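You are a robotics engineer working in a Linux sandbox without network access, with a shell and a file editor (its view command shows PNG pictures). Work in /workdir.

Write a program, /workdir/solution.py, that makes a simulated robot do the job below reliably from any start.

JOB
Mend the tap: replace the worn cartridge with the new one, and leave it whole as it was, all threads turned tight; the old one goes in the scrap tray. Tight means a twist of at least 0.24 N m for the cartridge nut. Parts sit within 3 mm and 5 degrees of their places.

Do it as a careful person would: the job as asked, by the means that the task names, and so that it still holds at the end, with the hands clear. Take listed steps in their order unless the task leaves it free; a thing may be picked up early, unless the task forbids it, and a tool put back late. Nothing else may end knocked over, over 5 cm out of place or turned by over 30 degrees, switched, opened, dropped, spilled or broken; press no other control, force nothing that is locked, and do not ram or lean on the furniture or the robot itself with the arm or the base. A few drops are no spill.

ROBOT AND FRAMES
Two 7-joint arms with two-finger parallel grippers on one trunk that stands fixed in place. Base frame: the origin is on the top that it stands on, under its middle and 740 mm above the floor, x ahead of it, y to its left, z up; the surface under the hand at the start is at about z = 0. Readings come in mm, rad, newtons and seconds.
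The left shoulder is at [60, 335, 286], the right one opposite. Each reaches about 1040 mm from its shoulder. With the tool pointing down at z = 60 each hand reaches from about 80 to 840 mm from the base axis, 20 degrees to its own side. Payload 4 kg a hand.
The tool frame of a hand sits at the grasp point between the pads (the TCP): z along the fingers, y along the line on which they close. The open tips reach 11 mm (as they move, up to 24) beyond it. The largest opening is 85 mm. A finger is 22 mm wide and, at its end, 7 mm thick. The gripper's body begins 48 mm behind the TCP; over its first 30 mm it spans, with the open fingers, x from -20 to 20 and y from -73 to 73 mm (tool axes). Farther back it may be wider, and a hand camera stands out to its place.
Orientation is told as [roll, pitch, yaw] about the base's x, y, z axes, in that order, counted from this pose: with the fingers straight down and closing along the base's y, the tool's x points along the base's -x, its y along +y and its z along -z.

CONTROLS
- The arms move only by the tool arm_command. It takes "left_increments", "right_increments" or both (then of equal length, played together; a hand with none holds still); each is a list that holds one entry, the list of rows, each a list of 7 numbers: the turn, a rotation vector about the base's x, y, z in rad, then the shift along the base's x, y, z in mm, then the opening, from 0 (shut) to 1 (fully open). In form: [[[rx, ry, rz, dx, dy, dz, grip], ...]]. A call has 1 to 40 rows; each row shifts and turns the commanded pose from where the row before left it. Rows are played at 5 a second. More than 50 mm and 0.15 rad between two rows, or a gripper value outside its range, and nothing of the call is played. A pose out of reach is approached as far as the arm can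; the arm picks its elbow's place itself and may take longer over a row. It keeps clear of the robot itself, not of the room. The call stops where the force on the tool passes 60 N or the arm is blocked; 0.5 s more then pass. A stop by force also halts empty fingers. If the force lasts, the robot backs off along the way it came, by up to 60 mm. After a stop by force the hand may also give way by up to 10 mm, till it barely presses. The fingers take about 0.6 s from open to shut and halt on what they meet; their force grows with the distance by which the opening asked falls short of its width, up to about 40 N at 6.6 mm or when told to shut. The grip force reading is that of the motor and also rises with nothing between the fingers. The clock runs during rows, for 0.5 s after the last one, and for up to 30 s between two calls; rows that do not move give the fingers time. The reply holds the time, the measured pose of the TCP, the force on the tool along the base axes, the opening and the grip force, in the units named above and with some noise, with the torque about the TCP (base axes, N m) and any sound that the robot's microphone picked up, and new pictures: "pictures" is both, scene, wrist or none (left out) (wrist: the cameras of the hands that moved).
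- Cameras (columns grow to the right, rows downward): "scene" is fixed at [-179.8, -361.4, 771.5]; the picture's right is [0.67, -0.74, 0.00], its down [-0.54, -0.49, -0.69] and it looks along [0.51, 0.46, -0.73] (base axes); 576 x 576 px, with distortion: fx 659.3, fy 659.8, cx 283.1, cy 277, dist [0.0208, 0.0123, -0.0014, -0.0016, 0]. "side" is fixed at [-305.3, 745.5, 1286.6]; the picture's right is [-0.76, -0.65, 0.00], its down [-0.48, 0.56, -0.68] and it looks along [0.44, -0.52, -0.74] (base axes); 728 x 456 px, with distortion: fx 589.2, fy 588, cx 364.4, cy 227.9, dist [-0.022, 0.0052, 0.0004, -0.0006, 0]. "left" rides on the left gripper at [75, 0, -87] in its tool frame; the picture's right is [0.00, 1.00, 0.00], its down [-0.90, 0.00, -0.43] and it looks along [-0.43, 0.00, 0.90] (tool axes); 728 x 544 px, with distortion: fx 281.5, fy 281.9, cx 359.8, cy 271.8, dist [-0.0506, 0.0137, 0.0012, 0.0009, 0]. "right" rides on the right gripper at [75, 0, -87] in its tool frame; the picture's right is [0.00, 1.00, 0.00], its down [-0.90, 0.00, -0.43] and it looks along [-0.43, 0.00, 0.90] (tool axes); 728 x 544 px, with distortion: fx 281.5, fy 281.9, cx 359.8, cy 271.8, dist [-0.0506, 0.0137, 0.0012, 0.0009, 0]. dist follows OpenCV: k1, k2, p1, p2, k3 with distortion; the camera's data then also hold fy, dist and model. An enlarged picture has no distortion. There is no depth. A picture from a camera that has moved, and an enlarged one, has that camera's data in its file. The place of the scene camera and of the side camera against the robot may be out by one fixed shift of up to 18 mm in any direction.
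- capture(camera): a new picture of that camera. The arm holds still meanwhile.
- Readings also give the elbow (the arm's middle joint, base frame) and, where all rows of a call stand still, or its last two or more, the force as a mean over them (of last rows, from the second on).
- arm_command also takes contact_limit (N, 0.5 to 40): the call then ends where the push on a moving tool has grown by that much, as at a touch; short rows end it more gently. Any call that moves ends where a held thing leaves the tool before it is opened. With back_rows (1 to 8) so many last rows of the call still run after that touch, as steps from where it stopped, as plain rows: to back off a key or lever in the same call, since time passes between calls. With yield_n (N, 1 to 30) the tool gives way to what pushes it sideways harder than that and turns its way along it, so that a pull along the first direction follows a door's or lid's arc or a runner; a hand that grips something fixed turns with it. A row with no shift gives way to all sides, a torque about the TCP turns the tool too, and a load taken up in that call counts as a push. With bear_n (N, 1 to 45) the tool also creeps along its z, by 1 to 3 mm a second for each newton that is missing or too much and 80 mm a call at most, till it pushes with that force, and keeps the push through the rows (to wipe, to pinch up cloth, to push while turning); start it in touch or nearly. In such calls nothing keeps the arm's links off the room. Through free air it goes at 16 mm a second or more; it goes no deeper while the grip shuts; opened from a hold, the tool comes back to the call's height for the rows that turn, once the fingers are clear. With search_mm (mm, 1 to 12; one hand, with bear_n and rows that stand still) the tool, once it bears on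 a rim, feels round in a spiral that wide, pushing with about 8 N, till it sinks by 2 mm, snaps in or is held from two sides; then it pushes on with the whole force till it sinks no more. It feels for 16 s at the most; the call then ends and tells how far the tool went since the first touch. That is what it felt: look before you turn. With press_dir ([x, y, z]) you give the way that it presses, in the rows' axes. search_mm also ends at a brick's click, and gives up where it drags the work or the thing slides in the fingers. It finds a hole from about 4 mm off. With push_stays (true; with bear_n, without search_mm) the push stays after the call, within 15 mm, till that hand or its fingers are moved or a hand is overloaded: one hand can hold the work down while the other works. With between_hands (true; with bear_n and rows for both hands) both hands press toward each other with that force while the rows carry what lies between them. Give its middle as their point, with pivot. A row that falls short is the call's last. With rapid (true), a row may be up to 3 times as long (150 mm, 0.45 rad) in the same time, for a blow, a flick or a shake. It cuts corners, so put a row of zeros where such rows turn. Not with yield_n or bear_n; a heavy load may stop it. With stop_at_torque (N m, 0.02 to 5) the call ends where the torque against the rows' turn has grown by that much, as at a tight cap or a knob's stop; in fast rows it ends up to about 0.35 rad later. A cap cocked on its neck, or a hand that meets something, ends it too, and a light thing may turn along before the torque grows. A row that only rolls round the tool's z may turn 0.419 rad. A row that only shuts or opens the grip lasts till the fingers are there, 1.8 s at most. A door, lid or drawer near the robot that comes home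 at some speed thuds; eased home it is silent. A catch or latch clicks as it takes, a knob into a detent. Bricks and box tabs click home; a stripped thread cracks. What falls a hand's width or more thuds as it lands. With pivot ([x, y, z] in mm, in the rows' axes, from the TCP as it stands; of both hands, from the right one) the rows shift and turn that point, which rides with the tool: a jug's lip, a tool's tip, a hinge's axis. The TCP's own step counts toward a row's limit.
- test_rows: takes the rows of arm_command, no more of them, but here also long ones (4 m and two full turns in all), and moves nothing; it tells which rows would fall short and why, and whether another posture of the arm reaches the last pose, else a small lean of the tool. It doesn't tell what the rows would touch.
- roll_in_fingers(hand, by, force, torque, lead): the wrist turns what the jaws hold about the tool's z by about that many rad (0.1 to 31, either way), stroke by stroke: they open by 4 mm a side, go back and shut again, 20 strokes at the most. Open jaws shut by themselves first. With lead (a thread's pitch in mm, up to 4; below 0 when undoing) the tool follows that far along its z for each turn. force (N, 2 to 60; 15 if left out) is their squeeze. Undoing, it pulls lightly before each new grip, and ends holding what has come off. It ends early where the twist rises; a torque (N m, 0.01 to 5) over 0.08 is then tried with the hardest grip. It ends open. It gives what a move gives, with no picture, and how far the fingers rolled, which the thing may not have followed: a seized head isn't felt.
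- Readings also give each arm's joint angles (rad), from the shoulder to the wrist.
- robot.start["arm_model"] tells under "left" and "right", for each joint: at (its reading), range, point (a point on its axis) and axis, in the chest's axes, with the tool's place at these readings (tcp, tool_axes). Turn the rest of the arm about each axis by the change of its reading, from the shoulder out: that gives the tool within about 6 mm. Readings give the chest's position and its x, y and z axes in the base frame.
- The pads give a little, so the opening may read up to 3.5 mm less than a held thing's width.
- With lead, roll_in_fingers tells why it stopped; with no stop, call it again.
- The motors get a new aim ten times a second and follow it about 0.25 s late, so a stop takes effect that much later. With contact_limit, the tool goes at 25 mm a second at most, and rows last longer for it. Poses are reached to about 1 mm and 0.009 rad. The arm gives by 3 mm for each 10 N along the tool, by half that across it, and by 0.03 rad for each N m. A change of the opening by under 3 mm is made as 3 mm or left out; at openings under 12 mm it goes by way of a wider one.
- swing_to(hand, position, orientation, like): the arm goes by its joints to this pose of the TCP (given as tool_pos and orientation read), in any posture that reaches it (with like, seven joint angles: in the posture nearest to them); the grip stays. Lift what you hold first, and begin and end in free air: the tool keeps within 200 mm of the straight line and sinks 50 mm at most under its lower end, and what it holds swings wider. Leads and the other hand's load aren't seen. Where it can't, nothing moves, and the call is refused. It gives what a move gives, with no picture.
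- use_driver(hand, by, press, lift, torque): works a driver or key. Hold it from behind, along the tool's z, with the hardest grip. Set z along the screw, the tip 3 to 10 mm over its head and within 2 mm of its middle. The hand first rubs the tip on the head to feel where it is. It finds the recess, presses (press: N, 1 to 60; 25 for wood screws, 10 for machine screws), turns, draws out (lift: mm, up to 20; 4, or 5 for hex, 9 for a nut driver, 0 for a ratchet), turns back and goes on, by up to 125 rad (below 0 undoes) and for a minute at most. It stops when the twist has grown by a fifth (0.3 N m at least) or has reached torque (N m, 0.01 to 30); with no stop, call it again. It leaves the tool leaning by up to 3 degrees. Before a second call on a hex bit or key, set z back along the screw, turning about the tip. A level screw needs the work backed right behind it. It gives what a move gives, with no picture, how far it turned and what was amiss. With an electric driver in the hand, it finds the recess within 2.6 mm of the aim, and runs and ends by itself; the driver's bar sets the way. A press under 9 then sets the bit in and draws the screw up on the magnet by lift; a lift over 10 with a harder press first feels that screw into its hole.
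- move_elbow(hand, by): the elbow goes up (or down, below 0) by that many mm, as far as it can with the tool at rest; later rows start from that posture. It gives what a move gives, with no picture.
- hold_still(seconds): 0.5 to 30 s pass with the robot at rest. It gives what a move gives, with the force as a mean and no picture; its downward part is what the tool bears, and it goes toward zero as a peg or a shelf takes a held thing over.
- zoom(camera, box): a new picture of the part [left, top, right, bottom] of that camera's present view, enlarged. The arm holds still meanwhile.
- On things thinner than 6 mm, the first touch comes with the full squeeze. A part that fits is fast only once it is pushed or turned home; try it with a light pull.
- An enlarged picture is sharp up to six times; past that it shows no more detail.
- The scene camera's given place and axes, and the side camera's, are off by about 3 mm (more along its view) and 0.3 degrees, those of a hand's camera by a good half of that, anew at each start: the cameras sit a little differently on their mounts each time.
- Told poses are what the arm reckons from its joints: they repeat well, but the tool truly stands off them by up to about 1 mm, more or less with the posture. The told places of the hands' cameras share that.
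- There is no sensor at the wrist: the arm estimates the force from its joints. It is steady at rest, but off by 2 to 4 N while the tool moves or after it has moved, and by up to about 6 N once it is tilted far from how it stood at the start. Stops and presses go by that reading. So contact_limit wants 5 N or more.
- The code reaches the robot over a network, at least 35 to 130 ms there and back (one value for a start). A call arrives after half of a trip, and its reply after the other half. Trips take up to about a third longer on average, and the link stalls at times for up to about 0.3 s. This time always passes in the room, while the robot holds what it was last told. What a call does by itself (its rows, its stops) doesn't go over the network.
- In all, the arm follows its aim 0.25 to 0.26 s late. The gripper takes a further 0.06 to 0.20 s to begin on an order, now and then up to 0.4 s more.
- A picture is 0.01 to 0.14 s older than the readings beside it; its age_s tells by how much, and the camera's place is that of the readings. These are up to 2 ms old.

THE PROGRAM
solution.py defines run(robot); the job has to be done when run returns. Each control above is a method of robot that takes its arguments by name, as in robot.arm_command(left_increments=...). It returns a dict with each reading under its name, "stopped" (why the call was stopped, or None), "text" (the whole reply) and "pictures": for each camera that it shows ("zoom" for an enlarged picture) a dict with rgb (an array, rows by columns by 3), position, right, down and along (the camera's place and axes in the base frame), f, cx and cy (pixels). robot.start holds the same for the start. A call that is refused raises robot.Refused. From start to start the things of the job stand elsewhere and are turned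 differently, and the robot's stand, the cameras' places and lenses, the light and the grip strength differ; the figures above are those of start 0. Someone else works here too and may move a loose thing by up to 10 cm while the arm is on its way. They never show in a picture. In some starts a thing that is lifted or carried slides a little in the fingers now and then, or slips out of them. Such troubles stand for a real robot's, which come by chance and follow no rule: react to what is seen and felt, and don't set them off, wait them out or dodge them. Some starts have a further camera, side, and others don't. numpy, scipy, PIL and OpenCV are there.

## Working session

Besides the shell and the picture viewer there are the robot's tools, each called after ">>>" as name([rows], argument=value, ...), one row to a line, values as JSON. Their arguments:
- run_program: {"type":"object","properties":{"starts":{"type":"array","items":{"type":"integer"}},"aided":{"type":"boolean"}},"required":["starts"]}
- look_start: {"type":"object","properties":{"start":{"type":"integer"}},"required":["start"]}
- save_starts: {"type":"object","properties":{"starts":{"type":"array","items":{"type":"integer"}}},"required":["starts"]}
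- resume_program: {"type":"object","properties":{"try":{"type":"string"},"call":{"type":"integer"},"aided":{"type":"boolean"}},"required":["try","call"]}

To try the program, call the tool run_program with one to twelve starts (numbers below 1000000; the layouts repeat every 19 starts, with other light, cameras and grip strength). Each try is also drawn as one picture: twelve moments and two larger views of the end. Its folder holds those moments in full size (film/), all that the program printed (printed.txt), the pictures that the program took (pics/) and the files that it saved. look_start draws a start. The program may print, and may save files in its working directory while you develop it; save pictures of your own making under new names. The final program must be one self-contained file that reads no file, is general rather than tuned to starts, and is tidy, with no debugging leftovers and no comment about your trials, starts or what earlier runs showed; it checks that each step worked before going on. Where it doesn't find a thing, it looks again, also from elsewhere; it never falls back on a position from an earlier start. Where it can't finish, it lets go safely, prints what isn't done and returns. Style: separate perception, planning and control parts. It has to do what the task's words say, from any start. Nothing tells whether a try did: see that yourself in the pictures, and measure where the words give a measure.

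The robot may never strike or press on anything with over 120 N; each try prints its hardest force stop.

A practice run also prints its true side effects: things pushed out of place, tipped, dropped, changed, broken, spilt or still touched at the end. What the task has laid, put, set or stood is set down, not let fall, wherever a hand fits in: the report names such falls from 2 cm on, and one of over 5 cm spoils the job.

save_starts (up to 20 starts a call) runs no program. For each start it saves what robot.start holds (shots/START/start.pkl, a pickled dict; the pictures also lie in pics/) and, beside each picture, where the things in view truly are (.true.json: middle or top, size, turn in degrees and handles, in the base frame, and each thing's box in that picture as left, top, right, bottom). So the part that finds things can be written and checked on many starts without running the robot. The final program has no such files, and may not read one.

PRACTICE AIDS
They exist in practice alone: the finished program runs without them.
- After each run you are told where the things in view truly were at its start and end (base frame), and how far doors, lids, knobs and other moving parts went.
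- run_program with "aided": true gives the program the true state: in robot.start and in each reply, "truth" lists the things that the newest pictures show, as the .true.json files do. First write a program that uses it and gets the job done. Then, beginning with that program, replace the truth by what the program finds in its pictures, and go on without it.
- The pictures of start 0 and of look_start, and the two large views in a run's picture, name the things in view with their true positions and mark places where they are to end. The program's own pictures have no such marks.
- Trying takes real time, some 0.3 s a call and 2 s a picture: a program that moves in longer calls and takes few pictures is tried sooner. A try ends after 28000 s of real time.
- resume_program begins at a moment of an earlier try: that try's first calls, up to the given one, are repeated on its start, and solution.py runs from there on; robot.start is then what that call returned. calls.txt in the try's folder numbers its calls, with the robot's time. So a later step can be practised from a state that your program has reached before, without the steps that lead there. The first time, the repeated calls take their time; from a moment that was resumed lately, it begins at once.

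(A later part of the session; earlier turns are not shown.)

```bash
cd /workdir; sed -n 330,600p src/60_task.py; cat dev/tail.py dev/state.py
```

```text
        load = self.take_hold(part, grasp)
        if not load:
            return False
        if part is NUT and self.sits_level(NUT):
            self.unscrew(grasp.width)
        del self.world.places[part]
        arm.load, hand = load, arm.pose
        out = self.planner.way_out(hand, arm.opening, load)
        path = line(hand, raised(hand, STAND_OFF) if out is None else out, 3)
        arm.follow(path[:5] + path[-1:4:-3][::-1])
        self.check_load()
        return True

    def grip_nut_anew(self, width, way):
        """Moves the grip on by whole flats, so that the wrist can then turn a full stroke that way."""
        arm = self.arm
        hand = arm.pose
        back = way * FLATS[1] * np.floor((way * arm.reach.posture(hand)[3] + 2.5) / FLATS[1])
        arm.jaws(width + JAW_GAP)
        arm.roll(-back)
        arm.raise_elbow()
        arm.settle(hand_down(np.r_[self.tap[:2, 3], hand[2, 3]], yaw_of(hand) - back))
        arm.jaws(0)

    def screw_down(self, width):
        """Turns the held nut on, stroke by stroke; tells whether it came to stand against the full twist."""
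        arm = self.arm
        for _ in range(9):
            for angle, pitch, pace in ((STROKE, THREAD_PITCH, 0.15), (0.4, 0, 0.04)):
                self.grip_nut_anew(width, -1)
                roll = arm.reach.posture(arm.pose)[3]
                stop = arm.roll(-angle, pitch, pace, stop_at_torque=NUT_TORQUE)
                self.nut_turns += (roll - arm.reach.posture(arm.pose)[3]) / (2 * np.pi)
                if not stop:
                    break
            else:
                return True
        return False

    def unscrew(self, width):
        """Turns the held nut back, stroke by stroke, till a light pull takes it off its thread."""
        arm = self.arm
        for _ in range(9):
            self.grip_nut_anew(width, 1)
            hand, lead = arm.pose, THREAD_PITCH * STROKE / (2 * np.pi)
            arm.feel([raised(hand, 1)])
            if arm.roll(STROKE, THREAD_PITCH):
                raise Mishap("the nut does not turn")
            low = arm.pose[2, 3]
            if not arm.feel(line(arm.pose, raised(arm.pose, 7), 1.5), contact_limit=9) and arm.pose[2, 3] > low + 4.5:
                return
            arm.feel([raised(arm.pose, hand[2, 3] + lead - arm.pose[2, 3])])
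        raise Mishap("the nut does not come off its thread")

    def placing(self, targets):
        """The best of the targets for the load as it is held, or None."""
        load = self.arm.load
        placing = self.planner.placing(load.part, Grasp(inverse(load.pose), self.arm.opening, 0.3), targets)
        return placing and placing[1]

    def head_for(self, targets, height):
        """Carries the load to stand off from the best target that there is a way to; gives that target."""
        arm = self.arm
        for _ in range(2 * TRIES):
            target = self.placing(targets())
            if target is None:
                break
            if apart(arm.pose @ arm.load.pose, raised(target, height))[0] < 20:
                return target
            hand = target @ inverse(arm.load.pose)
            if self.travel(backed(hand, STAND_OFF), hand) and (targets != self.planner.scrapping or self.check_tray()):
                return target
        raise Mishap(f"the {arm.load.part.name} can't be put there as it is held")

    def bring_over(self, targets, height):
        """Carries the load to so many mm over the best of the targets, and gives that target."""
        arm = self.arm
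        for _ in range(5):
            target = self.head_for(targets, height)
            over = raised(target, height)
            arm.go(over @ inverse(arm.load.pose), 8)
            self.check_load()
            distance, angle = apart(arm.pose @ arm.load.pose, over)
            if distance < 2 and angle < 0.06:
                arm.settle(over @ inverse(arm.load.pose))
                return target
        raise Mishap(f"the {arm.load.part.name} keeps sliding in the fingers")

    def lower_to(self, target):
        """Lowers the load gently till it rests; gives how far over the target that is."""
        arm = self.arm
        arm.feel(line(arm.pose, raised(target, -2) @ inverse(arm.load.pose), 2), contact_limit=6)
        return (arm.pose @ arm.load.pose)[2, 3] - target[2, 3]

    def release(self, T):
        self.world.places[self.arm.load.part] = T
        self.arm.let_go(self.arm.opening + JAW_GAP)
        self.arm.go(backed(self.arm.pose, STAND_OFF))

    def set_down(self, targets):
        """Puts the load on the best of the targets; if it has to go there tipped, it is to be looked for."""
        part = self.arm.load.part
        target = self.bring_over(targets, 12)
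        if self.lower_to(target) > 3:
            raise Mishap(f"the {part.name} met something on its way down")
        if tilt_of(target) > 0.05:
            self.release(target)
            self.lost[part] = carry(self.world.places.pop(part), part.pivot)
        else:
            level = max(z for z in self.world.levels_near(target[:3, 3]) if z < target[2, 3] + 1)
            self.release(raised(target, level - target[2, 3]))
            self.world.places[part] = self.sight(part)

    def park(self):
        spots = self.planner.parking(self.arm.load.part, self.tap)
        self.set_down(lambda: spots)

    def fetch(self, part, targets, pitch=np.pi):
        """Picks the part up so that it can go to one of the targets. Where one grasp can't do
        that, it stands the part on the table instead, and tells False."""
        if part in self.lost:
            self.search(part)
        grasp = self.approach(part, targets(), pitch)
        if grasp:
            return self.pick(part, grasp)
        grasp = self.approach(part, self.planner.parking(part, self.tap))
        if grasp is None:
            raise Stuck(f"there is no way to take hold of the {part.name}")
        if self.pick(part, grasp):
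            self.park()
        return False

    # ---- The steps --------------------------------------------------------------------

    def put_aside(self, part):
        def step():
            if part in self.lost:
                self.search(part)
            if not self.on_tap(part):
                return True
            if self.fetch(part, lambda: self.planner.parking(part, self.tap), 0.01):
                self.park()
            return False

        self.persist(step)

    def scrap(self):
        def step():
            if WORN in self.lost:
                self.search(WORN)
            in_tray = carry(inverse(self.world.places[TRAY]) @ self.world.places[WORN], WORN.middle)
            if np.all(np.abs(in_tray) < (55, 40, 45)):
                return True
            if self.fetch(WORN, self.planner.scrapping):
                self.set_down(self.planner.scrapping)
            return False

        self.persist(step)

    def put_on(self, part):
        def seats():
            turns = np.arange(0, 2 * np.pi, np.pi / 6) if part in (NUT, DOME) else [0]
            return [Target(self.seat(part) @ upright((0, 0, 0), a), 0.5 * (a > 0)) for a in turns]

        def step():
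            if not self.fetch(part, seats, 0.3):
                return False
            self.arm.snapped = False
            target = self.bring_over(seats, ENTRY[part] + 8)
            proud = self.lower_to(target)
            if proud > STANDS_PROUD[part]:
                raise Mishap(f"the {part.name} stopped {proud:.1f} mm short of its seat")
            if part is LEVER:
                self.arm.press(SNAP_FORCES[0])
            self.release(raised(target, proud if part is NUT else 0))
            if part in (DOME, LEVER):
                self.snap_home(part)
            self.check_seated(part)

        self.persist(step)

    def snap_home(self, part):
        """Pushes on the part's top with both fingertips till it is heard to snap."""
        arm = self.arm
        for force in SNAP_FORCES:
            if arm.snapped:
                return
            top = raised(self.seat(part), part.solids[0].rims[:, 1].max() + tip_reach(22))
            hand = min((top @ hand_down((0, 0, 0), a) for a in (0, np.pi)), key=arm.reach.strain)
            arm.jaws(22)
            if self.travel(raised(hand, 40), hand):
                arm.go(raised(hand, STANDS_PROUD[part] + 2))
                arm.feel(line(arm.pose, hand, 1.5), contact_limit=6)
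                arm.press(force)
                arm.go(raised(hand, STAND_OFF))
        if not arm.snapped:
            raise Mishap(f"the {part.name} has not snapped home")

    def check_seated(self, part):
        """Sees that the part sits in the tap, and the right way round. What has snapped home is level."""
        self.arm.jaws(max(self.arm.opening, 60))
        T = self.world.places[part] = self.sight(part, standing=part in (DOME, LEVER))
        askew = part.dots is not None and abs(wrap(yaw_of(T) - yaw_of(self.tap))) > np.radians(3.3)
        if askew or not self.sits_level(part):
            raise Mishap(f"the {part.name} is not in its seat")
        if part is not NUT:
            self.world.places[part] = self.seat(part)

    def fasten(self):
        def step():
            if NUT in self.lost:
                self.search(NUT)
            if not self.sits_level(NUT):
                self.put_on(NUT)
                self.nut_turns = 0
            grasp = self.approach(NUT, [Target(self.world.places[NUT])], 0.01)
            if not grasp or not self.take_hold(NUT, grasp):
                return False
            tight = self.screw_down(grasp.width)
            self.arm.let_go(grasp.width + JAW_GAP)
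            self.arm.go(backed(self.arm.pose, STAND_OFF))
            if tight and self.nut_turns > THREAD_TURNS - 0.5:
                self.world.places[NUT] = self.seat(NUT)
                return True
            print("Trying again: the nut has not run down its whole thread.")
            self.put_aside(NUT)
            return False

        self.persist(step)

    def sits_level(self, part):
        off = inverse(self.seat(part)) @ self.world.places[part]
        return tilt_of(off) < 0.075 and norm(off[:2, 3]) < 3 and -3 < off[2, 3] < STANDS_PROUD[part]

    def on_tap(self, part):
        T = self.world.places[part]
        return norm(T[:2, 3] - self.tap[:2, 3]) < 45 and T[2, 3] > 70

    def stand_clear(self):
        if self.arm.load:
            self.recover()
        self.arm.feel(line(self.arm.pose, raised(self.arm.pose, max(1, 300 - self.arm.pose[2, 3]))))


def nearest_alike(part, T, like):
    """Of the poses in which the part is the same as at T, the one nearest to `like`."""
    if part.dots is not None:
        return T
    spin = yaw_of(inverse(T) @ like)
    return T @ upright((0, 0, 0), spin - wrap(spin, part.period) if part.period else spin)


def run(robot):
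    mender = Mender(robot)
    steps = mender.steps()
    for done, (name, step) in enumerate(steps):
        try:
            step()
        except (Stuck, Mishap) as trouble:
            print(f"Could not {name}: {trouble}.")
            print("Not done: " + "; ".join(name for name, _ in steps[done:]) + ".")
            break
    else:
        print("The tap is mended.")
    try:
        mender.stand_clear()
    except Mishap as mishap:
        print(f"Could not draw the hand clear: {mishap}.")

# ---------------------------------------------------------------- development only
import sys as _sys, time as _time, pickle as _pickle, traceback as _tb
np.set_printoptions(precision=2, suppress=True, linewidth=220)
import builtins as _b
_log = open('log.txt', 'w')
def print(*a, **k):
    k.pop('file', None); _b.print(*a, file=_log, flush=True, **k)
    if a and isinstance(a[0], str) and a[0].startswith(('Could', 'The tap', 'real', 'Trace', 'Trying')): _b.print(*[str(x)[-300:] for x in a])
FOOT0, FOOT1 = ARM_FEET
_G = globals(); _n = [0]; _ctx = {}
def _name(s): return next((k for k in ('LEVER','DOME','NUT','NEW','WORN','SLAB','BLOCK','TRAY','SPOUT','BODY','TRUNK','LEAFLET','FOOT0','FOOT1') if _G[k] is s), '?')
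def _P(T): return '(%.2f %.2f %.2f|y%.1f t%.1f)' % (*T[:3,3], np.degrees(yaw_of(T)), np.degrees(min(tilt_of(T),np.pi-tilt_of(T)) if T[2,2]<-.999 else tilt_of(T)))
def _draw(view, shape, T, others):
    im = np.ascontiguousarray(np.clip(view.rgb,0,255).astype(np.uint8))
    e = seen_edges(view, shape, T, others, 9)
    for u, v in view.project(carry(T, e[:, :3])): cv2.circle(im, (int(u*8), int(v*8)), 12, (0,255,0), -1, cv2.LINE_AA, 3)
    return im
def _wrap_loc(fn):
    f = _G[fn]
    def g(part, *a, **k):
        t0=_time.time(); r = f(part, *a, **k); _n[0] += 1
        views = [x for x in a if isinstance(x, View)] or [x for x in a if isinstance(x, list) and x and isinstance(x[0], View)][0]
        others = next((x for x in a if isinstance(x, list) and x and isinstance(x[0], tuple)), [])
        extra = ''
        if fn == 'locate_held':
            h0, h1 = inverse(views[0].hand) @ a[0], inverse(views[0].hand) @ r.pose
            extra = 'moved %s %s' % (carry(h1,part.pivot)-carry(h0,part.pivot), np.degrees(rotation_between(h0, h1)))
        print('  #%d %s %s %s s=%.2f %s [%.1fs]' % (_n[0], fn[7:], _name(part), _P(r.pose), r.support, extra, _time.time()-t0))
        cv2.imwrite('f%02d_%s_%s.jpg' % (_n[0], fn[7:], _name(part)), np.hstack([cv2.resize(_draw(v, part, r.pose, others), (546,408), interpolation=cv2.INTER_AREA) for v in views])[..., ::-1], [1, 80])
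        _pickle.dump(dict(fn=fn, part=_name(part), args=[x for x in a if isinstance(x, np.ndarray) or (isinstance(x,list) and x and isinstance(x[0],(int,float)))], others=[(_name(s), T) for s, T in others], views=[v._src for v in views], result=tuple(r)), open('f%02d.pkl' % _n[0], 'wb'))
        return r
    _G[fn] = g
for _f in ('locate_standing','locate_near','locate_held','locate_anyhow'): _wrap_loc(_f)
_vi = View.__init__
def _vinit(self, picture, slant, balance=1.0, opening=None):
    _vi(self, picture, slant, balance, opening)
    self._src = dict(picture={k: v for k, v in picture.items() if k != 'rgb'}, slant=slant, balance=balance, opening=opening, jpg=cv2.imencode('.jpg', picture['rgb'], [1, 96])[1])
View.__init__ = _vinit
_call = Arm.call
def _c(self, control, **a):
    r = _call(self, control, **a); _ctx['calls'] = _ctx.get('calls', 0) + 1
    ex = [l for l in self.reading['text'].split('\n') if l and not l.startswith(('left_','right_','t:','chest','stop')) and 'joints allow' not in l]
    opts = {k: v for k, v in a.items() if 'increments' not in k and k != 'hand'}
    if opts or r or ex or VERBOSE:
        print('    t%.0f %s %s %s w%.1f F%s q%s %s %s' % (self.reading['t'], self.side[0] + ' ' + control[:4], opts, _P(self.pose), self.opening, self.read('wrist_force'), self.read('joint angles'), (r or '')[:100], [e[:150] for e in ex] or ''))
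    return r
Arm.call = _c
def _wrap_m(cls, fn, show):
    f = getattr(cls, fn)
    def g(self, *a, **k):
        t0=_time.time(); r = f(self, *a, **k); print(' ', fn, show(self, a, r), '[%.1fs]' % (_time.time()-t0)); return r
    setattr(cls, fn, g)
_wrap_m(Planner, 'grasp', lambda s, a, r: (_name(a[0]), r and ('w%.0f p%.0f c%.1f' % (r.width, np.degrees(r.pitch), r.cost), _P(s.world.places[a[0]] @ r.pose))))
_wrap_m(Planner, 'parking', lambda s, a, r: (len(r), sorted({(round(t.pose[0,3]), round(t.pose[1,3]), round(float(t.cost),1)) for t in r}, key=lambda x: x[2])[:3]))
_wrap_m(Mender, 'lower_to', lambda s, a, r: '%.2f %s' % (r, _P(s.arm.pose @ s.arm.load.pose)))
def _map(s):
    h = s.world.table.ceiling; im = cv2.applyColorMap(np.clip(h/400*255,0,255).astype(np.uint8), cv2.COLORMAP_JET); im = cv2.resize(im, None, fx=4, fy=4, interpolation=0)
    for sh, T in s.world.others():
        for p in carry(T, sh.skin): cv2.circle(im, (int((p[1]+900)*.4), int((p[0]+300)*.4)), 0, (255,255,255))
    for a in s.arms.values():
        cv2.line(im, *[(int((p[1]+900)*.4), int((p[0]+300)*.4)) for p in (a.reach.shoulder, a.pose[:3,3])], (255,0,255), 2)
    cv2.imwrite('map.png', im[::-1, ::-1])
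    return s.arm.side, _P(s.tap), {_name(k): _P(T) for k, T in s.world.others() if _name(k) in ('TRAY','BLOCK','NEW','SPOUT','LEAFLET')}
_wrap_m(Mender, 'survey', lambda s, a, r: _map(s))
_travel = Mender.travel
def _tr(self, goal, *onward):
    t0 = _time.time(); r = _travel(self, goal, *onward)
    if not r: print('  travel failed', _P(self.arm.pose), '->', _P(goal), 'routes', len(list(itertools.islice(self.planner.routes(self.arm.pose, goal, self.arm.opening, self.arm.load), 4))), _ctx.get('test', '')[:200], '[%.1fs]' % (_time.time()-t0))
    return r
Mender.travel = _tr
_cal = calibrate
def calibrate(s):
    r = _cal(s); print('  calibrate', len(s), r[0][:3,3], np.degrees(rotation_between(pose(), r[0])), r[1], '%.2f' % r[2]); return r
class _Pk(_pickle.Pickler):
    def persistent_id(self, o):
        if isinstance(o, Shape): return _name(o) if _name(o) != '?' else None
        if o is _ctx.get('robot'): return 'robot'
class _Un(_pickle.Unpickler):
    def persistent_load(self, k): return _ctx['robot'] if k == 'robot' else _G[k]
    def find_class(self, m, n): return _G[n] if n in _G and isinstance(_G[n], type) and not m.startswith(('numpy', 'builtins')) else super().find_class(m, n)
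class _Count:
    def __init__(self, r): self._r, self.start, self.Refused, self.n = r, r.start, r.Refused, 0
    def __getattr__(self, k):
        f = getattr(self._r, k)
        def g(**a):
            self.n += 1; r = f(**a)
            if k == 'test_rows': _ctx['test'] = r['text']
            if r.get('t', 0) > self.start.get('t', 0) + CAP: raise KeyboardInterrupt('time cap')
            return r
        return g
import types as _types
_mod = _types.ModuleType('devsol'); _mod.__dict__.update(_G); _sys.modules['devsol'] = _mod
for _o in list(_G.values()):
    if isinstance(_o, type) and _o.__module__ == __name__: _o.__module__ = 'devsol'
_steps = Mender.steps
def _msteps(self):
    out = []
    for k, (name, step) in enumerate(_steps(self)):
        def g(k=k, name=name, step=step):
            if RESUME and k <= RESUME[1]:
                if k == RESUME[1]:
                    self.__dict__.update(_Un(open(RESUME[0] + '/state%d.pkl' % k, 'rb')).load())
                    for a in self.arms.values(): a.reading = self.robot.start
                return
            step()
            for v in self.panorama + [a.first_view for a in self.arms.values()]: v.blurs = {}
            if SAVE: _Pk(open('state%d.pkl' % k, 'wb')).dump(self.__dict__)
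            print('== step %d done (%s) call %d t=%.0f' % (k, name, self.robot.n, self.arm.reading['t']))
        out.append((name, g))
    return out
Mender.steps = _msteps
_mi = Mender.__init__
def _minit(self, robot):
    if RESUME: self.robot = robot
    else: _mi(self, robot)
Mender.__init__ = _minit
RESUME = None
SAVE = True
CAP = 1300
_run = run
VERBOSE = True
def run(robot):
    t0 = _time.time()
    robot = _ctx['robot'] = _Count(robot)
    try: _run(robot)
    except (Exception, KeyboardInterrupt): print('Traceback', _tb.format_exc())
    print('real %.0fs cpu %.0fs calls %d' % (_time.time()-t0, _time.process_time(), _ctx.get('calls', 0)))
import sys,time,glob,pickle,collections; sys.path[:0]=['/workdir/dev','/workdir']
from replay import *
class Un(pickle.Unpickler):
    def persistent_load(self,k): return None if k=='robot' else getattr(sol,k)
    def find_class(self,m,n): return getattr(sol,n) if m=='devsol' else super().find_class(m,n)
def state(run,k):
    m=Mender.__new__(Mender); m.__dict__.update(Un(open(glob.glob('/workdir/runs/%s*/state%d.pkl'%(run,k))[0],'rb')).load()); return m
def why(pl,part,T,grasp):
    w=pl.world; hand,wide=T@grasp.pose,grasp.width+JAW_GAP
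    c=[[round(float(w.clearance(s,hand,[part])),1) for s in gripper(round(o))] for o in (wide,grasp.width)]
    hover=backed(hand,STAND_OFF)
    return c, round(float(min(pl.room(S,wide,None,[part]) for S in line(hand,hover,20))),1), 'hov %.1f'%pl.reach.strain(hover), pl.way_out(hand,grasp.width,Load(part,inverse(grasp.pose))) is not None, 'tight %.2f'%pl.tightness(part,T,grasp)
def remap(m):
    """rebuilds the map of an old state with the present code"""
    old=m.world.table; t=TableMap()
    for v in m.panorama+[a.first_view for a in m.arms.values()]: t.add(v)
    t.lowest=np.minimum(t.lowest,old.lowest); t.modelled=old.modelled; m.world.table=t
    for s in (TRUNK,*ARM_FEET): m.world.places[s]=pose(); t.leave_out(s,pose())
    T=find_leaflet(m.tap,m.panorama,[]); m.world.places[LEAFLET]=T; t.leave_out(LEAFLET,T)
    m.arm.reach.barred=[]; return m
def mapim(m):
    h=m.world.table.ceiling; im=cv2.applyColorMap(np.clip(h/400*255,0,255).astype(np.uint8),cv2.COLORMAP_JET); im=cv2.resize(im,None,fx=3,fy=3,interpolation=0)
    for sh,T in m.world.others():
        for p in carry(T,sh.skin): cv2.circle(im,(int((p[1]+900)*.3),int((p[0]+300)*.3)),0,(255,255,255))
    return im[::-1,::-1]
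```

```bash
cd /workdir; cat src/20_view.py; sed -n 1,220p src/30_find.py
```

```text
# ======================================================================================
# Perception: pictures
# ======================================================================================

MOUNT = pose((75, 0, -87), np.array([[0, -0.9025, -0.4307], [1, 0, 0], [0, -0.4307, 0.9025]]))


class Camera:
    """A pinhole camera with lens distortion, at the place that a picture tells.
    `slant` is how it truly sits on its mount."""

    def __init__(self, picture, slant):
        axes = np.stack([picture[k] for k in ("right", "down", "along")], 1)
        self.told = pose(picture["position"], Rotation.from_matrix(axes).as_matrix())
        self.height, self.width = picture["rgb"].shape[:2]
        self.f = picture["f"]
        self.matrix = np.array([[self.f, 0, picture["cx"]], [0, picture.get("fy", self.f), picture["cy"]],
                                [0, 0, 1]], float)
        self.dist = np.asarray(picture.get("dist", np.zeros(5)), float)
        self.place(self.told @ slant)

    def place(self, T):
        self.eye, self.axes = T[:3, 3], T[:3, :3]

    def project(self, points):
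        p = (np.asarray(points, float) - self.eye) @ self.axes
        depth = np.maximum(p[..., 2], 1e-3)
        x, y = np.clip(p[..., 0] / depth, -3, 3), np.clip(p[..., 1] / depth, -3, 3)
        k1, k2, p1, p2 = self.dist[:4]
        r2 = x * x + y * y
        gain = 1 + k1 * r2 + k2 * r2 * r2
        bent = np.stack([x * gain + 2 * p1 * x * y + p2 * (r2 + 2 * x * x),
                         y * gain + p1 * (r2 + 2 * y * y) + 2 * p2 * x * y], -1)
        return bent * np.diag(self.matrix)[:2] + self.matrix[:2, 2]

    def rays(self, pixels):
        flat = cv2.undistortPoints(np.asarray(pixels, float).reshape(-1, 1, 2), self.matrix, self.dist)[:, 0]
        return unit(np.c_[flat, np.ones(len(flat))]) @ self.axes.T

    def on_level(self, pixels, z):
        rays = self.rays(pixels)
        return self.eye + rays * ((z - self.eye[2]) / np.minimum(rays[:, 2], -1e-3))[:, None]

    def scale(self, point):
        """Pixels per mm at that point."""
        return self.f / np.maximum((point - self.eye) @ self.axes[:, 2], 1.0)

    def shows(self, pixels, margin=2):
        u, v = pixels[..., 0], pixels[..., 1]
        return (u >= margin) & (v >= margin) & (u < self.width - margin) & (v < self.height - margin)

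    def box_round(self, point, radius):
        """The part of the picture to enlarge for a ball of that radius."""
        size = np.array([self.width, self.height])
        half = size * np.clip(radius * self.scale(point) / self.height, 1 / 12, 1 / 2)
        middle = np.clip(self.project(point), half, size - half)
        return [int(round(c)) for c in (*(middle - half), *(middle + half))]


class View(Camera):
    """A picture. `balance` makes the table's colour grey; `opening` is given for a hand's camera."""

    def __init__(self, picture, slant, balance=1.0, opening=None):
        super().__init__(picture, slant)
        self.rgb = (np.asarray(picture["rgb"]) * balance).astype(np.float32)
        self.hand, self.opening = self.told @ inverse(MOUNT), opening
        self.fingers = [] if opening is None else [(s, self.hand) for s in gripper(round(opening))]
        self.blurs = {}

    def blurred(self, sigma):
        sigma = 0.7 * 1.5 ** max(0, round(np.log(sigma / 0.7) / np.log(1.5)))
        if sigma not in self.blurs:
            self.blurs[sigma] = cv2.GaussianBlur(self.rgb, (0, 0), sigma)
        return self.blurs[sigma]

    def tint(self, colour):
        """How strongly each pixel shows the colour, from about 0 for grey to 1."""
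        r, g, b = cv2.split(self.blurred(0.7))
        excess = {"red": r - 2 * g + np.minimum(g, b), "blue": b - np.maximum(r, g),
                  "wood": np.minimum(r - b, 3 * (g - b))}[colour]
        return excess / (np.maximum(r, b) + 25)

    def hidden(self, points, things):
        """Which points lie behind one of the (shape, pose) things or behind the own hand."""
        return screened(points, self.eye, [*things, *self.fingers])

    def silhouette(self, things, margin):
        """A mask of the things' solids, widened by so many pixels."""
        mask = np.zeros((self.height, self.width), np.uint8)
        for shape, T in things:
            for solid in shape.solids:
                points = carry(T, solid.skin(15.0))
                points = points[(points - self.eye) @ self.axes[:, 2] > 15]
                if len(points) > 2:
                    outline = np.clip(self.project(points), -2000, 3000).astype(np.int32)
                    cv2.fillConvexPoly(mask, cv2.convexHull(outline), 1)
        return cv2.dilate(mask, disc(margin)) > 0


def disc(radius):
    return cv2.getStructuringElement(cv2.MORPH_ELLIPSE, (2 * int(radius) + 1,) * 2)


def screened(points, eye, things):
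    """Which points the (shape, pose) things hide from the eye."""
    toward = unit(eye - points)
    hidden = np.zeros(len(points), bool)
    for shape, T in things:
        gap = carry(T, shape.middle) - points
        aside = gap - toward * np.maximum(np.sum(gap * toward, 1), 0)[:, None]
        live = np.flatnonzero((norm(aside) < shape.radius) & ~hidden)
        if len(live):
            to_own = inverse(T)
            hidden[live] = shape.blocks(carry(to_own, points[live]), carry(to_own, eye - 30 * toward[live]))
    return hidden


def sample(image, pixels):
    """The image's values at these places (an array of two or three axes, the last u and v)."""
    grid = np.asarray(pixels, np.float32).reshape(len(pixels), -1, 2)
    values = cv2.remap(image, grid[..., 0], grid[..., 1], cv2.INTER_LINEAR, borderMode=cv2.BORDER_REPLICATE)
    return values.reshape(np.shape(pixels)[:-1] + image.shape[2:])


def patches(mask, least):
    """The pixel lists of the mask's connected patches, the largest first."""
    count, labels, stats, _ = cv2.connectedComponentsWithStats(mask.astype(np.uint8), connectivity=4)
    areas = stats[:, cv2.CC_STAT_AREA]
    return [np.argwhere(labels == i)[:, ::-1] for i in sorted(range(1, count), key=lambda i: -areas[i])[:60]
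            if areas[i] >= least]


def steepness(view, blur):
    """By what share the colour changes from pixel to pixel."""
    logs = np.log(view.blurred(blur) + 12)
    return np.hypot(cv2.Sobel(logs, -1, 1, 0), cv2.Sobel(logs, -1, 0, 1)).max(-1) / 8


def bare_table(view):
    """A mask of the empty table top: the large, calm stretches of one grey."""
    logs = np.log(view.blurred(1.5) + 12)
    light = logs.mean(-1)
    hue = logs - light[..., None]
    calm = patches(cv2.erode((steepness(view, 1.5) < 0.022).astype(np.uint8), disc(2)), 2500)
    looks = [(p, np.median(light[p[:, 1], p[:, 0]]), np.median(hue[p[:, 1], p[:, 0]], 0)) for p in calm]
    looks = [(p, lit, tone) for p, lit, tone in looks if lit > np.log(55) and np.abs(tone).max() < 0.2]
    mask = np.zeros(light.shape, np.uint8)
    if looks:
        _, table_light, table_tone = looks[0]
        for p, lit, tone in looks:
            if abs(lit - table_light) < 0.25 and np.abs(tone - table_tone).max() < 0.04:
                mask[p[:, 1], p[:, 0]] = 1
        mask &= np.abs(hue - table_tone).max(-1) < 0.09
    return cv2.dilate(cv2.erode(mask, disc(2)), disc(4)) > 0


def ground_heights(view):
    """For each pixel the height of what it shows, where that is the bare table or a board of
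    pale wood lying on it; endless elsewhere."""
    bare, red = bare_table(view), view.blurred(1.5)[..., 0]
    boards = np.zeros(bare.shape, np.uint8)
    if bare.any():
        beside = cv2.dilate(bare.astype(np.uint8), disc(12))
        for u, v in (patch.T for patch in patches((view.tint("wood") > 0.22) & (red > np.median(red[bare])), 1500)):
            boards[v, u] = beside[v, u].mean() > 0.05
    boards = cv2.morphologyEx(boards | bare, cv2.MORPH_CLOSE, disc(10)) & cv2.dilate(boards, disc(20))
    return np.where(bare, 0, np.where(boards, BOARD_HEIGHT, np.inf))


def paper(view):
    """For each pixel, from 1 to -1, whether it shows pale paper or something else; 0 on the own hand."""
    red, bare = view.blurred(1.5)[..., 0], bare_table(view)
    pale = (red > 0.8 * np.median(red[bare] if bare.any() else red)) & (view.tint("wood") < 0.24) & ~bare
    verdict = np.where(cv2.morphologyEx(pale.astype(np.uint8), cv2.MORPH_CLOSE, disc(3)), 1, -1)
    verdict = np.pad((verdict * ~view.silhouette(view.fingers, 3))[1:-1, 1:-1], 1)
    return verdict.astype(np.float32)


def white_balance(picture):
    view = View(picture, pose())
    table = view.rgb[bare_table(view)]
    grey = np.median(table, 0) if len(table) else np.ones(3)
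    return grey.mean() / grey


# ======================================================================================
# Perception: finding things, and the lie of the table
# ======================================================================================

def dot_centres(view, colour, z):
    """The pixel places of small round dots of that colour, taken to lie at height z."""
    tint = view.tint(colour)
    centres = []
    for patch in patches(tint > 0.16, 3):
        values = tint[patch[:, 1], patch[:, 0]]
        weights = np.clip(values / np.percentile(values, 90) - 0.3, 0, 0.4)
        centre = np.average(patch, 0, weights)
        radius = np.sqrt(weights.sum() / 0.4 / np.pi) / view.scale(view.on_level(centre, z)[0])
        if 1.5 < radius < 5:
            centres.append(centre)
    return centres


def dot_pairs(view):
    """The red and blue dots that could be those of the seated lever: pixels and lever pose."""
    z = LEVER.seat + LEVER.dots[0, 2]
    pairs = []
    for pixels in itertools.product(dot_centres(view, "red", z), dot_centres(view, "blue", z)):
        red, blue = view.on_level(pixels, z)
        if abs(norm(red - blue) - 16) < 2.5:
            yaw = np.arctan2(blue[0] - red[0], red[1] - blue[1])
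            pairs.append((np.array(pixels), upright(np.r_[(red + blue)[:2] / 2, LEVER.seat], yaw)))
    return pairs


def find_tap(views):
    """The tap's frame: a pair of dots with the slab under it. None if there is none."""
    shifts = lattice(ticks_within(12, 3), ticks_within(12, 3), [0])
    fits = []
    for view in views:
        for _, lever in dot_pairs(view):
            tap = raised(lever, -LEVER.seat)
            starts = [tap @ upright((0, 0, 0), a) for a in ticks_within(0.25, 0.025)]
            fits.append(locate(SLAB, starts, shifts, views, [(BODY, tap), (LEVER, lever)], STANDING, 3))
    best = max(fits, key=lambda fit: fit.support, default=None)
    return best.pose if best and best.support > 0.3 else None


def find_spout(tap, views):
    starts = [tap @ upright((0, 0, 0), a) for a in np.radians(np.arange(0, 360, 2))]
    return best_starts(SPOUT, starts, np.zeros((1, 3)), views, 4)[0]


def find_box(shape, colour, views, others):
    """The pose of a box-like thing of that colour on the table, or None."""
    size, fits = np.sort(shape.size[:2]), []
    for view in views:
        for patch in patches(cv2.morphologyEx((view.tint(colour) > 0.16).astype(np.uint8),
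                                              cv2.MORPH_OPEN, disc(2)), 500):
            ground = view.on_level(patch[::5], 0.7 * shape.size[2])[:, :2].astype(np.float32)
            middle, sides, angle = cv2.minAreaRect(ground)
            if np.all(np.abs(np.sort(sides) - size) < 22):
                crosswise = (sides[0] > sides[1]) != (shape.size[0] > shape.size[1])
                start = upright((*middle, 0), np.radians(angle + 90 * crosswise))
                if all(apart(start, fit.pose)[0] > 25 for fit in fits):
                    starts = [start @ upright((0, 0, 0), a) for a in ticks_within(0.12, 0.04)]
                    shifts = lattice(ticks_within(12, 3), ticks_within(12, 3), [0])
                    fits.append(locate(shape, starts, shifts, views, others, STANDING, 3, tries=1))
    best = max(fits, key=lambda fit: fit.support, default=None)
    return best.pose if best and best.support > 0.2 else None


def find_leaflet(tap, views, others):
    """The pose of the leaflet that stands near the tap, or None."""
    face = carry(LEAFLET_FACE.frame, lattice(np.linspace(-190, 190, 5), [0], [20, 120, 270]))
    rim = np.vstack([carry(LEAFLET_FACE.frame, lattice([-235, 235], [0], [20, 70, 120])),
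                     lattice(np.linspace(-190, 190, 5), [-25], [0])])
    points, signs = np.vstack([face, rim]), np.r_[np.ones(len(face)), -np.ones(len(rim))]
    papers = [paper(view) for view in views]
    places = tap[:3, 3] + lattice(ticks_within(440, 20), ticks_within(440, 20), [0])
    ranked = []
    for axes in (turn(EZ, yaw) for yaw in np.arange(0, 2 * np.pi, 0.1)):
        facing = places[(places - tap[:3, 3]) @ axes[:, 1] > 60]
        score = sum(sample(image, view.project(facing[:, None] + points @ axes.T)) @ signs
                    for view, image in zip(views, papers))
        ranked.append((score.max(), pose(facing[score.argmax()], axes)))
    rough = max(ranked, key=lambda r: r[0])[1]
    starts = [rough @ upright((0, 0, 0), a) for a in ticks_within(0.16, 0.02)]
    shifts = lattice(ticks_within(32, 4), ticks_within(32, 4), [0])
    fit = locate(Shape([LEAFLET_FACE]), starts, shifts, views, others, STANDING, 4)
    return fit.pose if fit.support > 0.45 else None


def gather(sightings, radius):
    """Merges (point, weight) sightings into spots, the best attested first."""
    spots = []
    while sightings:
        points, weights = (np.array(column) for column in zip(*sightings))
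        near = norm(points[:, None, :2] - points[None, :, :2]) < radius
        group = near[(near @ weights).argmax()]
        spots.append(np.average(points[group], 0, weights[group]))
        sightings = [s for s, taken in zip(sightings, group) if not taken]
    return spots


def blue_spots(views):
    """Places on the table that show the blue of the new cartridge's body."""
    sightings = []
    for view in views:
        for patch in patches(view.tint("blue") > 0.25, 12):
            point = view.on_level(patch.mean(0), 22)[0]
            area = len(patch) / view.scale(point) ** 2
            if 100 < area < 2500 and norm(point - view.eye) < 1000:
                sightings.append((point, min(area, 600)))
    return gather(sightings, 30)


def new_edges(before, now):
    """From 0 to 1, how plainly each pixel shows an edge that an earlier picture from the same
    place did not. A shadow's edge is too soft to count for much."""
    grid = lattice(np.arange(now.height), np.arange(now.width))[:, ::-1]
    earlier = sample(steepness(before, 0.7), before.project(now.on_level(grid, 10)).reshape(now.height, -1, 2))
    return np.clip((steepness(now, 0.7) - 1.3 * cv2.dilate(earlier, disc(2)) - 0.04) / 0.08, 0, 1)


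def changed_spots(pairs, known, places, least):
    """Those of the places where pairs of (earlier, later) views show something new, the plainest first."""
    votes, views = np.zeros(len(places)), np.zeros(len(places))
    for before, now in pairs:
        clear = (~now.silhouette([*known, *now.fingers], 5)).astype(np.float32)
        pixels = now.project(places)
        seen = now.shows(pixels) * sample(cv2.GaussianBlur(clear, (0, 0), 4), pixels)
        votes += seen * sample(cv2.GaussianBlur(new_edges(before, now) * clear, (0, 0), 8), pixels) ** 0.7
        views += seen
    votes /= views + 1.5
    spots = []
    while votes.max() > least and len(spots) < 3:
        spots.append(places[votes.argmax()])
        votes[norm(places - spots[-1]) < 45] = 0
    return spots


def has_its_colour(part, T, views):
    """Whether the part at pose T shows what tells it from others: the nut is of brass, and of
    the two cartridges the new one has a blue body."""
    def share(colour, least, rings):
        points = carry(T, np.vstack([circle_edge(r, z, 4)[:, :3] for r, z in rings]))
        tints = [sample(view.tint(colour), view.project(points))[~view.hidden(points, [(part, T)])] for view in views]
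        return np.mean(np.concatenate(tints) > least)

    if part is NUT:
        return share("wood", 0.35, [(15, 0), (17.4, 3), (15, 16.3)]) > 0.5
    if part in (NEW, WORN) and T[2, 3] < 80:
        return (share("blue", 0.2, [(17.4, 12), (17.4, 26), (14.5, 35.7)]) > 0.4) == (part is NEW)
    return True


class TableMap:
    """For each cell of the table, the height above which it is known to be free. Wherever a
    picture shows the ground, the line of sight to it is free; two pictures have to agree."""

    CELL, LOW, COUNT, UNKNOWN = 10.0, np.array([-300.0, -900.0]), (135, 180), 900.0

    def __init__(self):
        self.cells = self.LOW + self.CELL * (lattice(*map(np.arange, self.COUNT)) + 0.5)
        self.lowest = np.full((2, len(self.cells)), self.UNKNOWN)
        self.modelled = np.zeros(len(self.cells), bool)
        self.update()

    def add(self, view):
        ground = ground_heights(view)
        heights = np.full(len(self.cells), self.UNKNOWN)
        for z in np.arange(min(400, view.eye[2] - 60) // 20, -1, -1) * 20:
            pixels = view.project(np.c_[self.cells, np.full(len(self.cells), z)])
            shown = np.flatnonzero(view.shows(pixels))
            u, v = pixels[shown].round().astype(int).T
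            heights[shown[ground[v, u] <= z]] = z
        self.lowest = np.sort(np.vstack([self.lowest, heights]), 0)[:2]
        self.update()

    def leave_out(self, shape, T):
        """Leaves the ground of a thing, and its shadow, to the thing's own model."""
        outline = cv2.convexHull(carry(T, shape.skin)[:, :2].astype(np.float32))
        near = np.flatnonzero(norm(self.cells - carry(T, shape.middle)[:2]) < shape.radius + 32)
        self.modelled[near] |= [cv2.pointPolygonTest(outline, tuple(map(float, self.cells[i])), True) > -32
                                for i in near]
        self.update()

    def update(self):
        heights = np.where(self.modelled, 0, self.lowest[1]).astype(np.float32).reshape(self.COUNT)
        self.ceiling = cv2.dilate(cv2.medianBlur(heights, 3), disc(1))
        self.room = self.CELL * cv2.distanceTransform((self.ceiling == 0).astype(np.uint8), cv2.DIST_L2, 5)

    def index(self, points):
        cell = ((np.asarray(points)[..., :2] - self.LOW) / self.CELL).astype(int)
        return tuple(np.clip(cell[..., k], 0, self.COUNT[k] - 1) for k in (0, 1))

    def height(self, points):
        return self.ceiling[self.index(points)]

    def free_radius(self, points):
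        return self.room[self.index(points)]


def calibrate(sightings):
    """From the lever's dots as seen from several places, as (view, pixels): the camera's slant
    on its mount, the point midway between the dots, and the misfit in mm."""
    z = LEVER.seat + LEVER.dots[0, 2]

    def slant_of(x):
        return pose(x[:3], turn(x[3:6], 1))

    def misfits(x):
        rows = []
        for view, pixels in sightings:
            view.place(view.told @ slant_of(x))
            rows.append(view.on_level(pixels, z)[:, :2].ravel() - x[6:])
        return np.concatenate(rows)

    first, pixels = sightings[0]
    guess = np.r_[np.zeros(6), first.on_level(pixels, z)[:, :2].ravel()]
    x = least_squares(lambda x: np.r_[misfits(x) / 0.15, x[:3] / 2, x[3:6] / 0.004], guess, loss="soft_l1").x
    return slant_of(x), (x[6:8] + x[8:]) / 2, np.sqrt(np.mean(misfits(x) ** 2))
```

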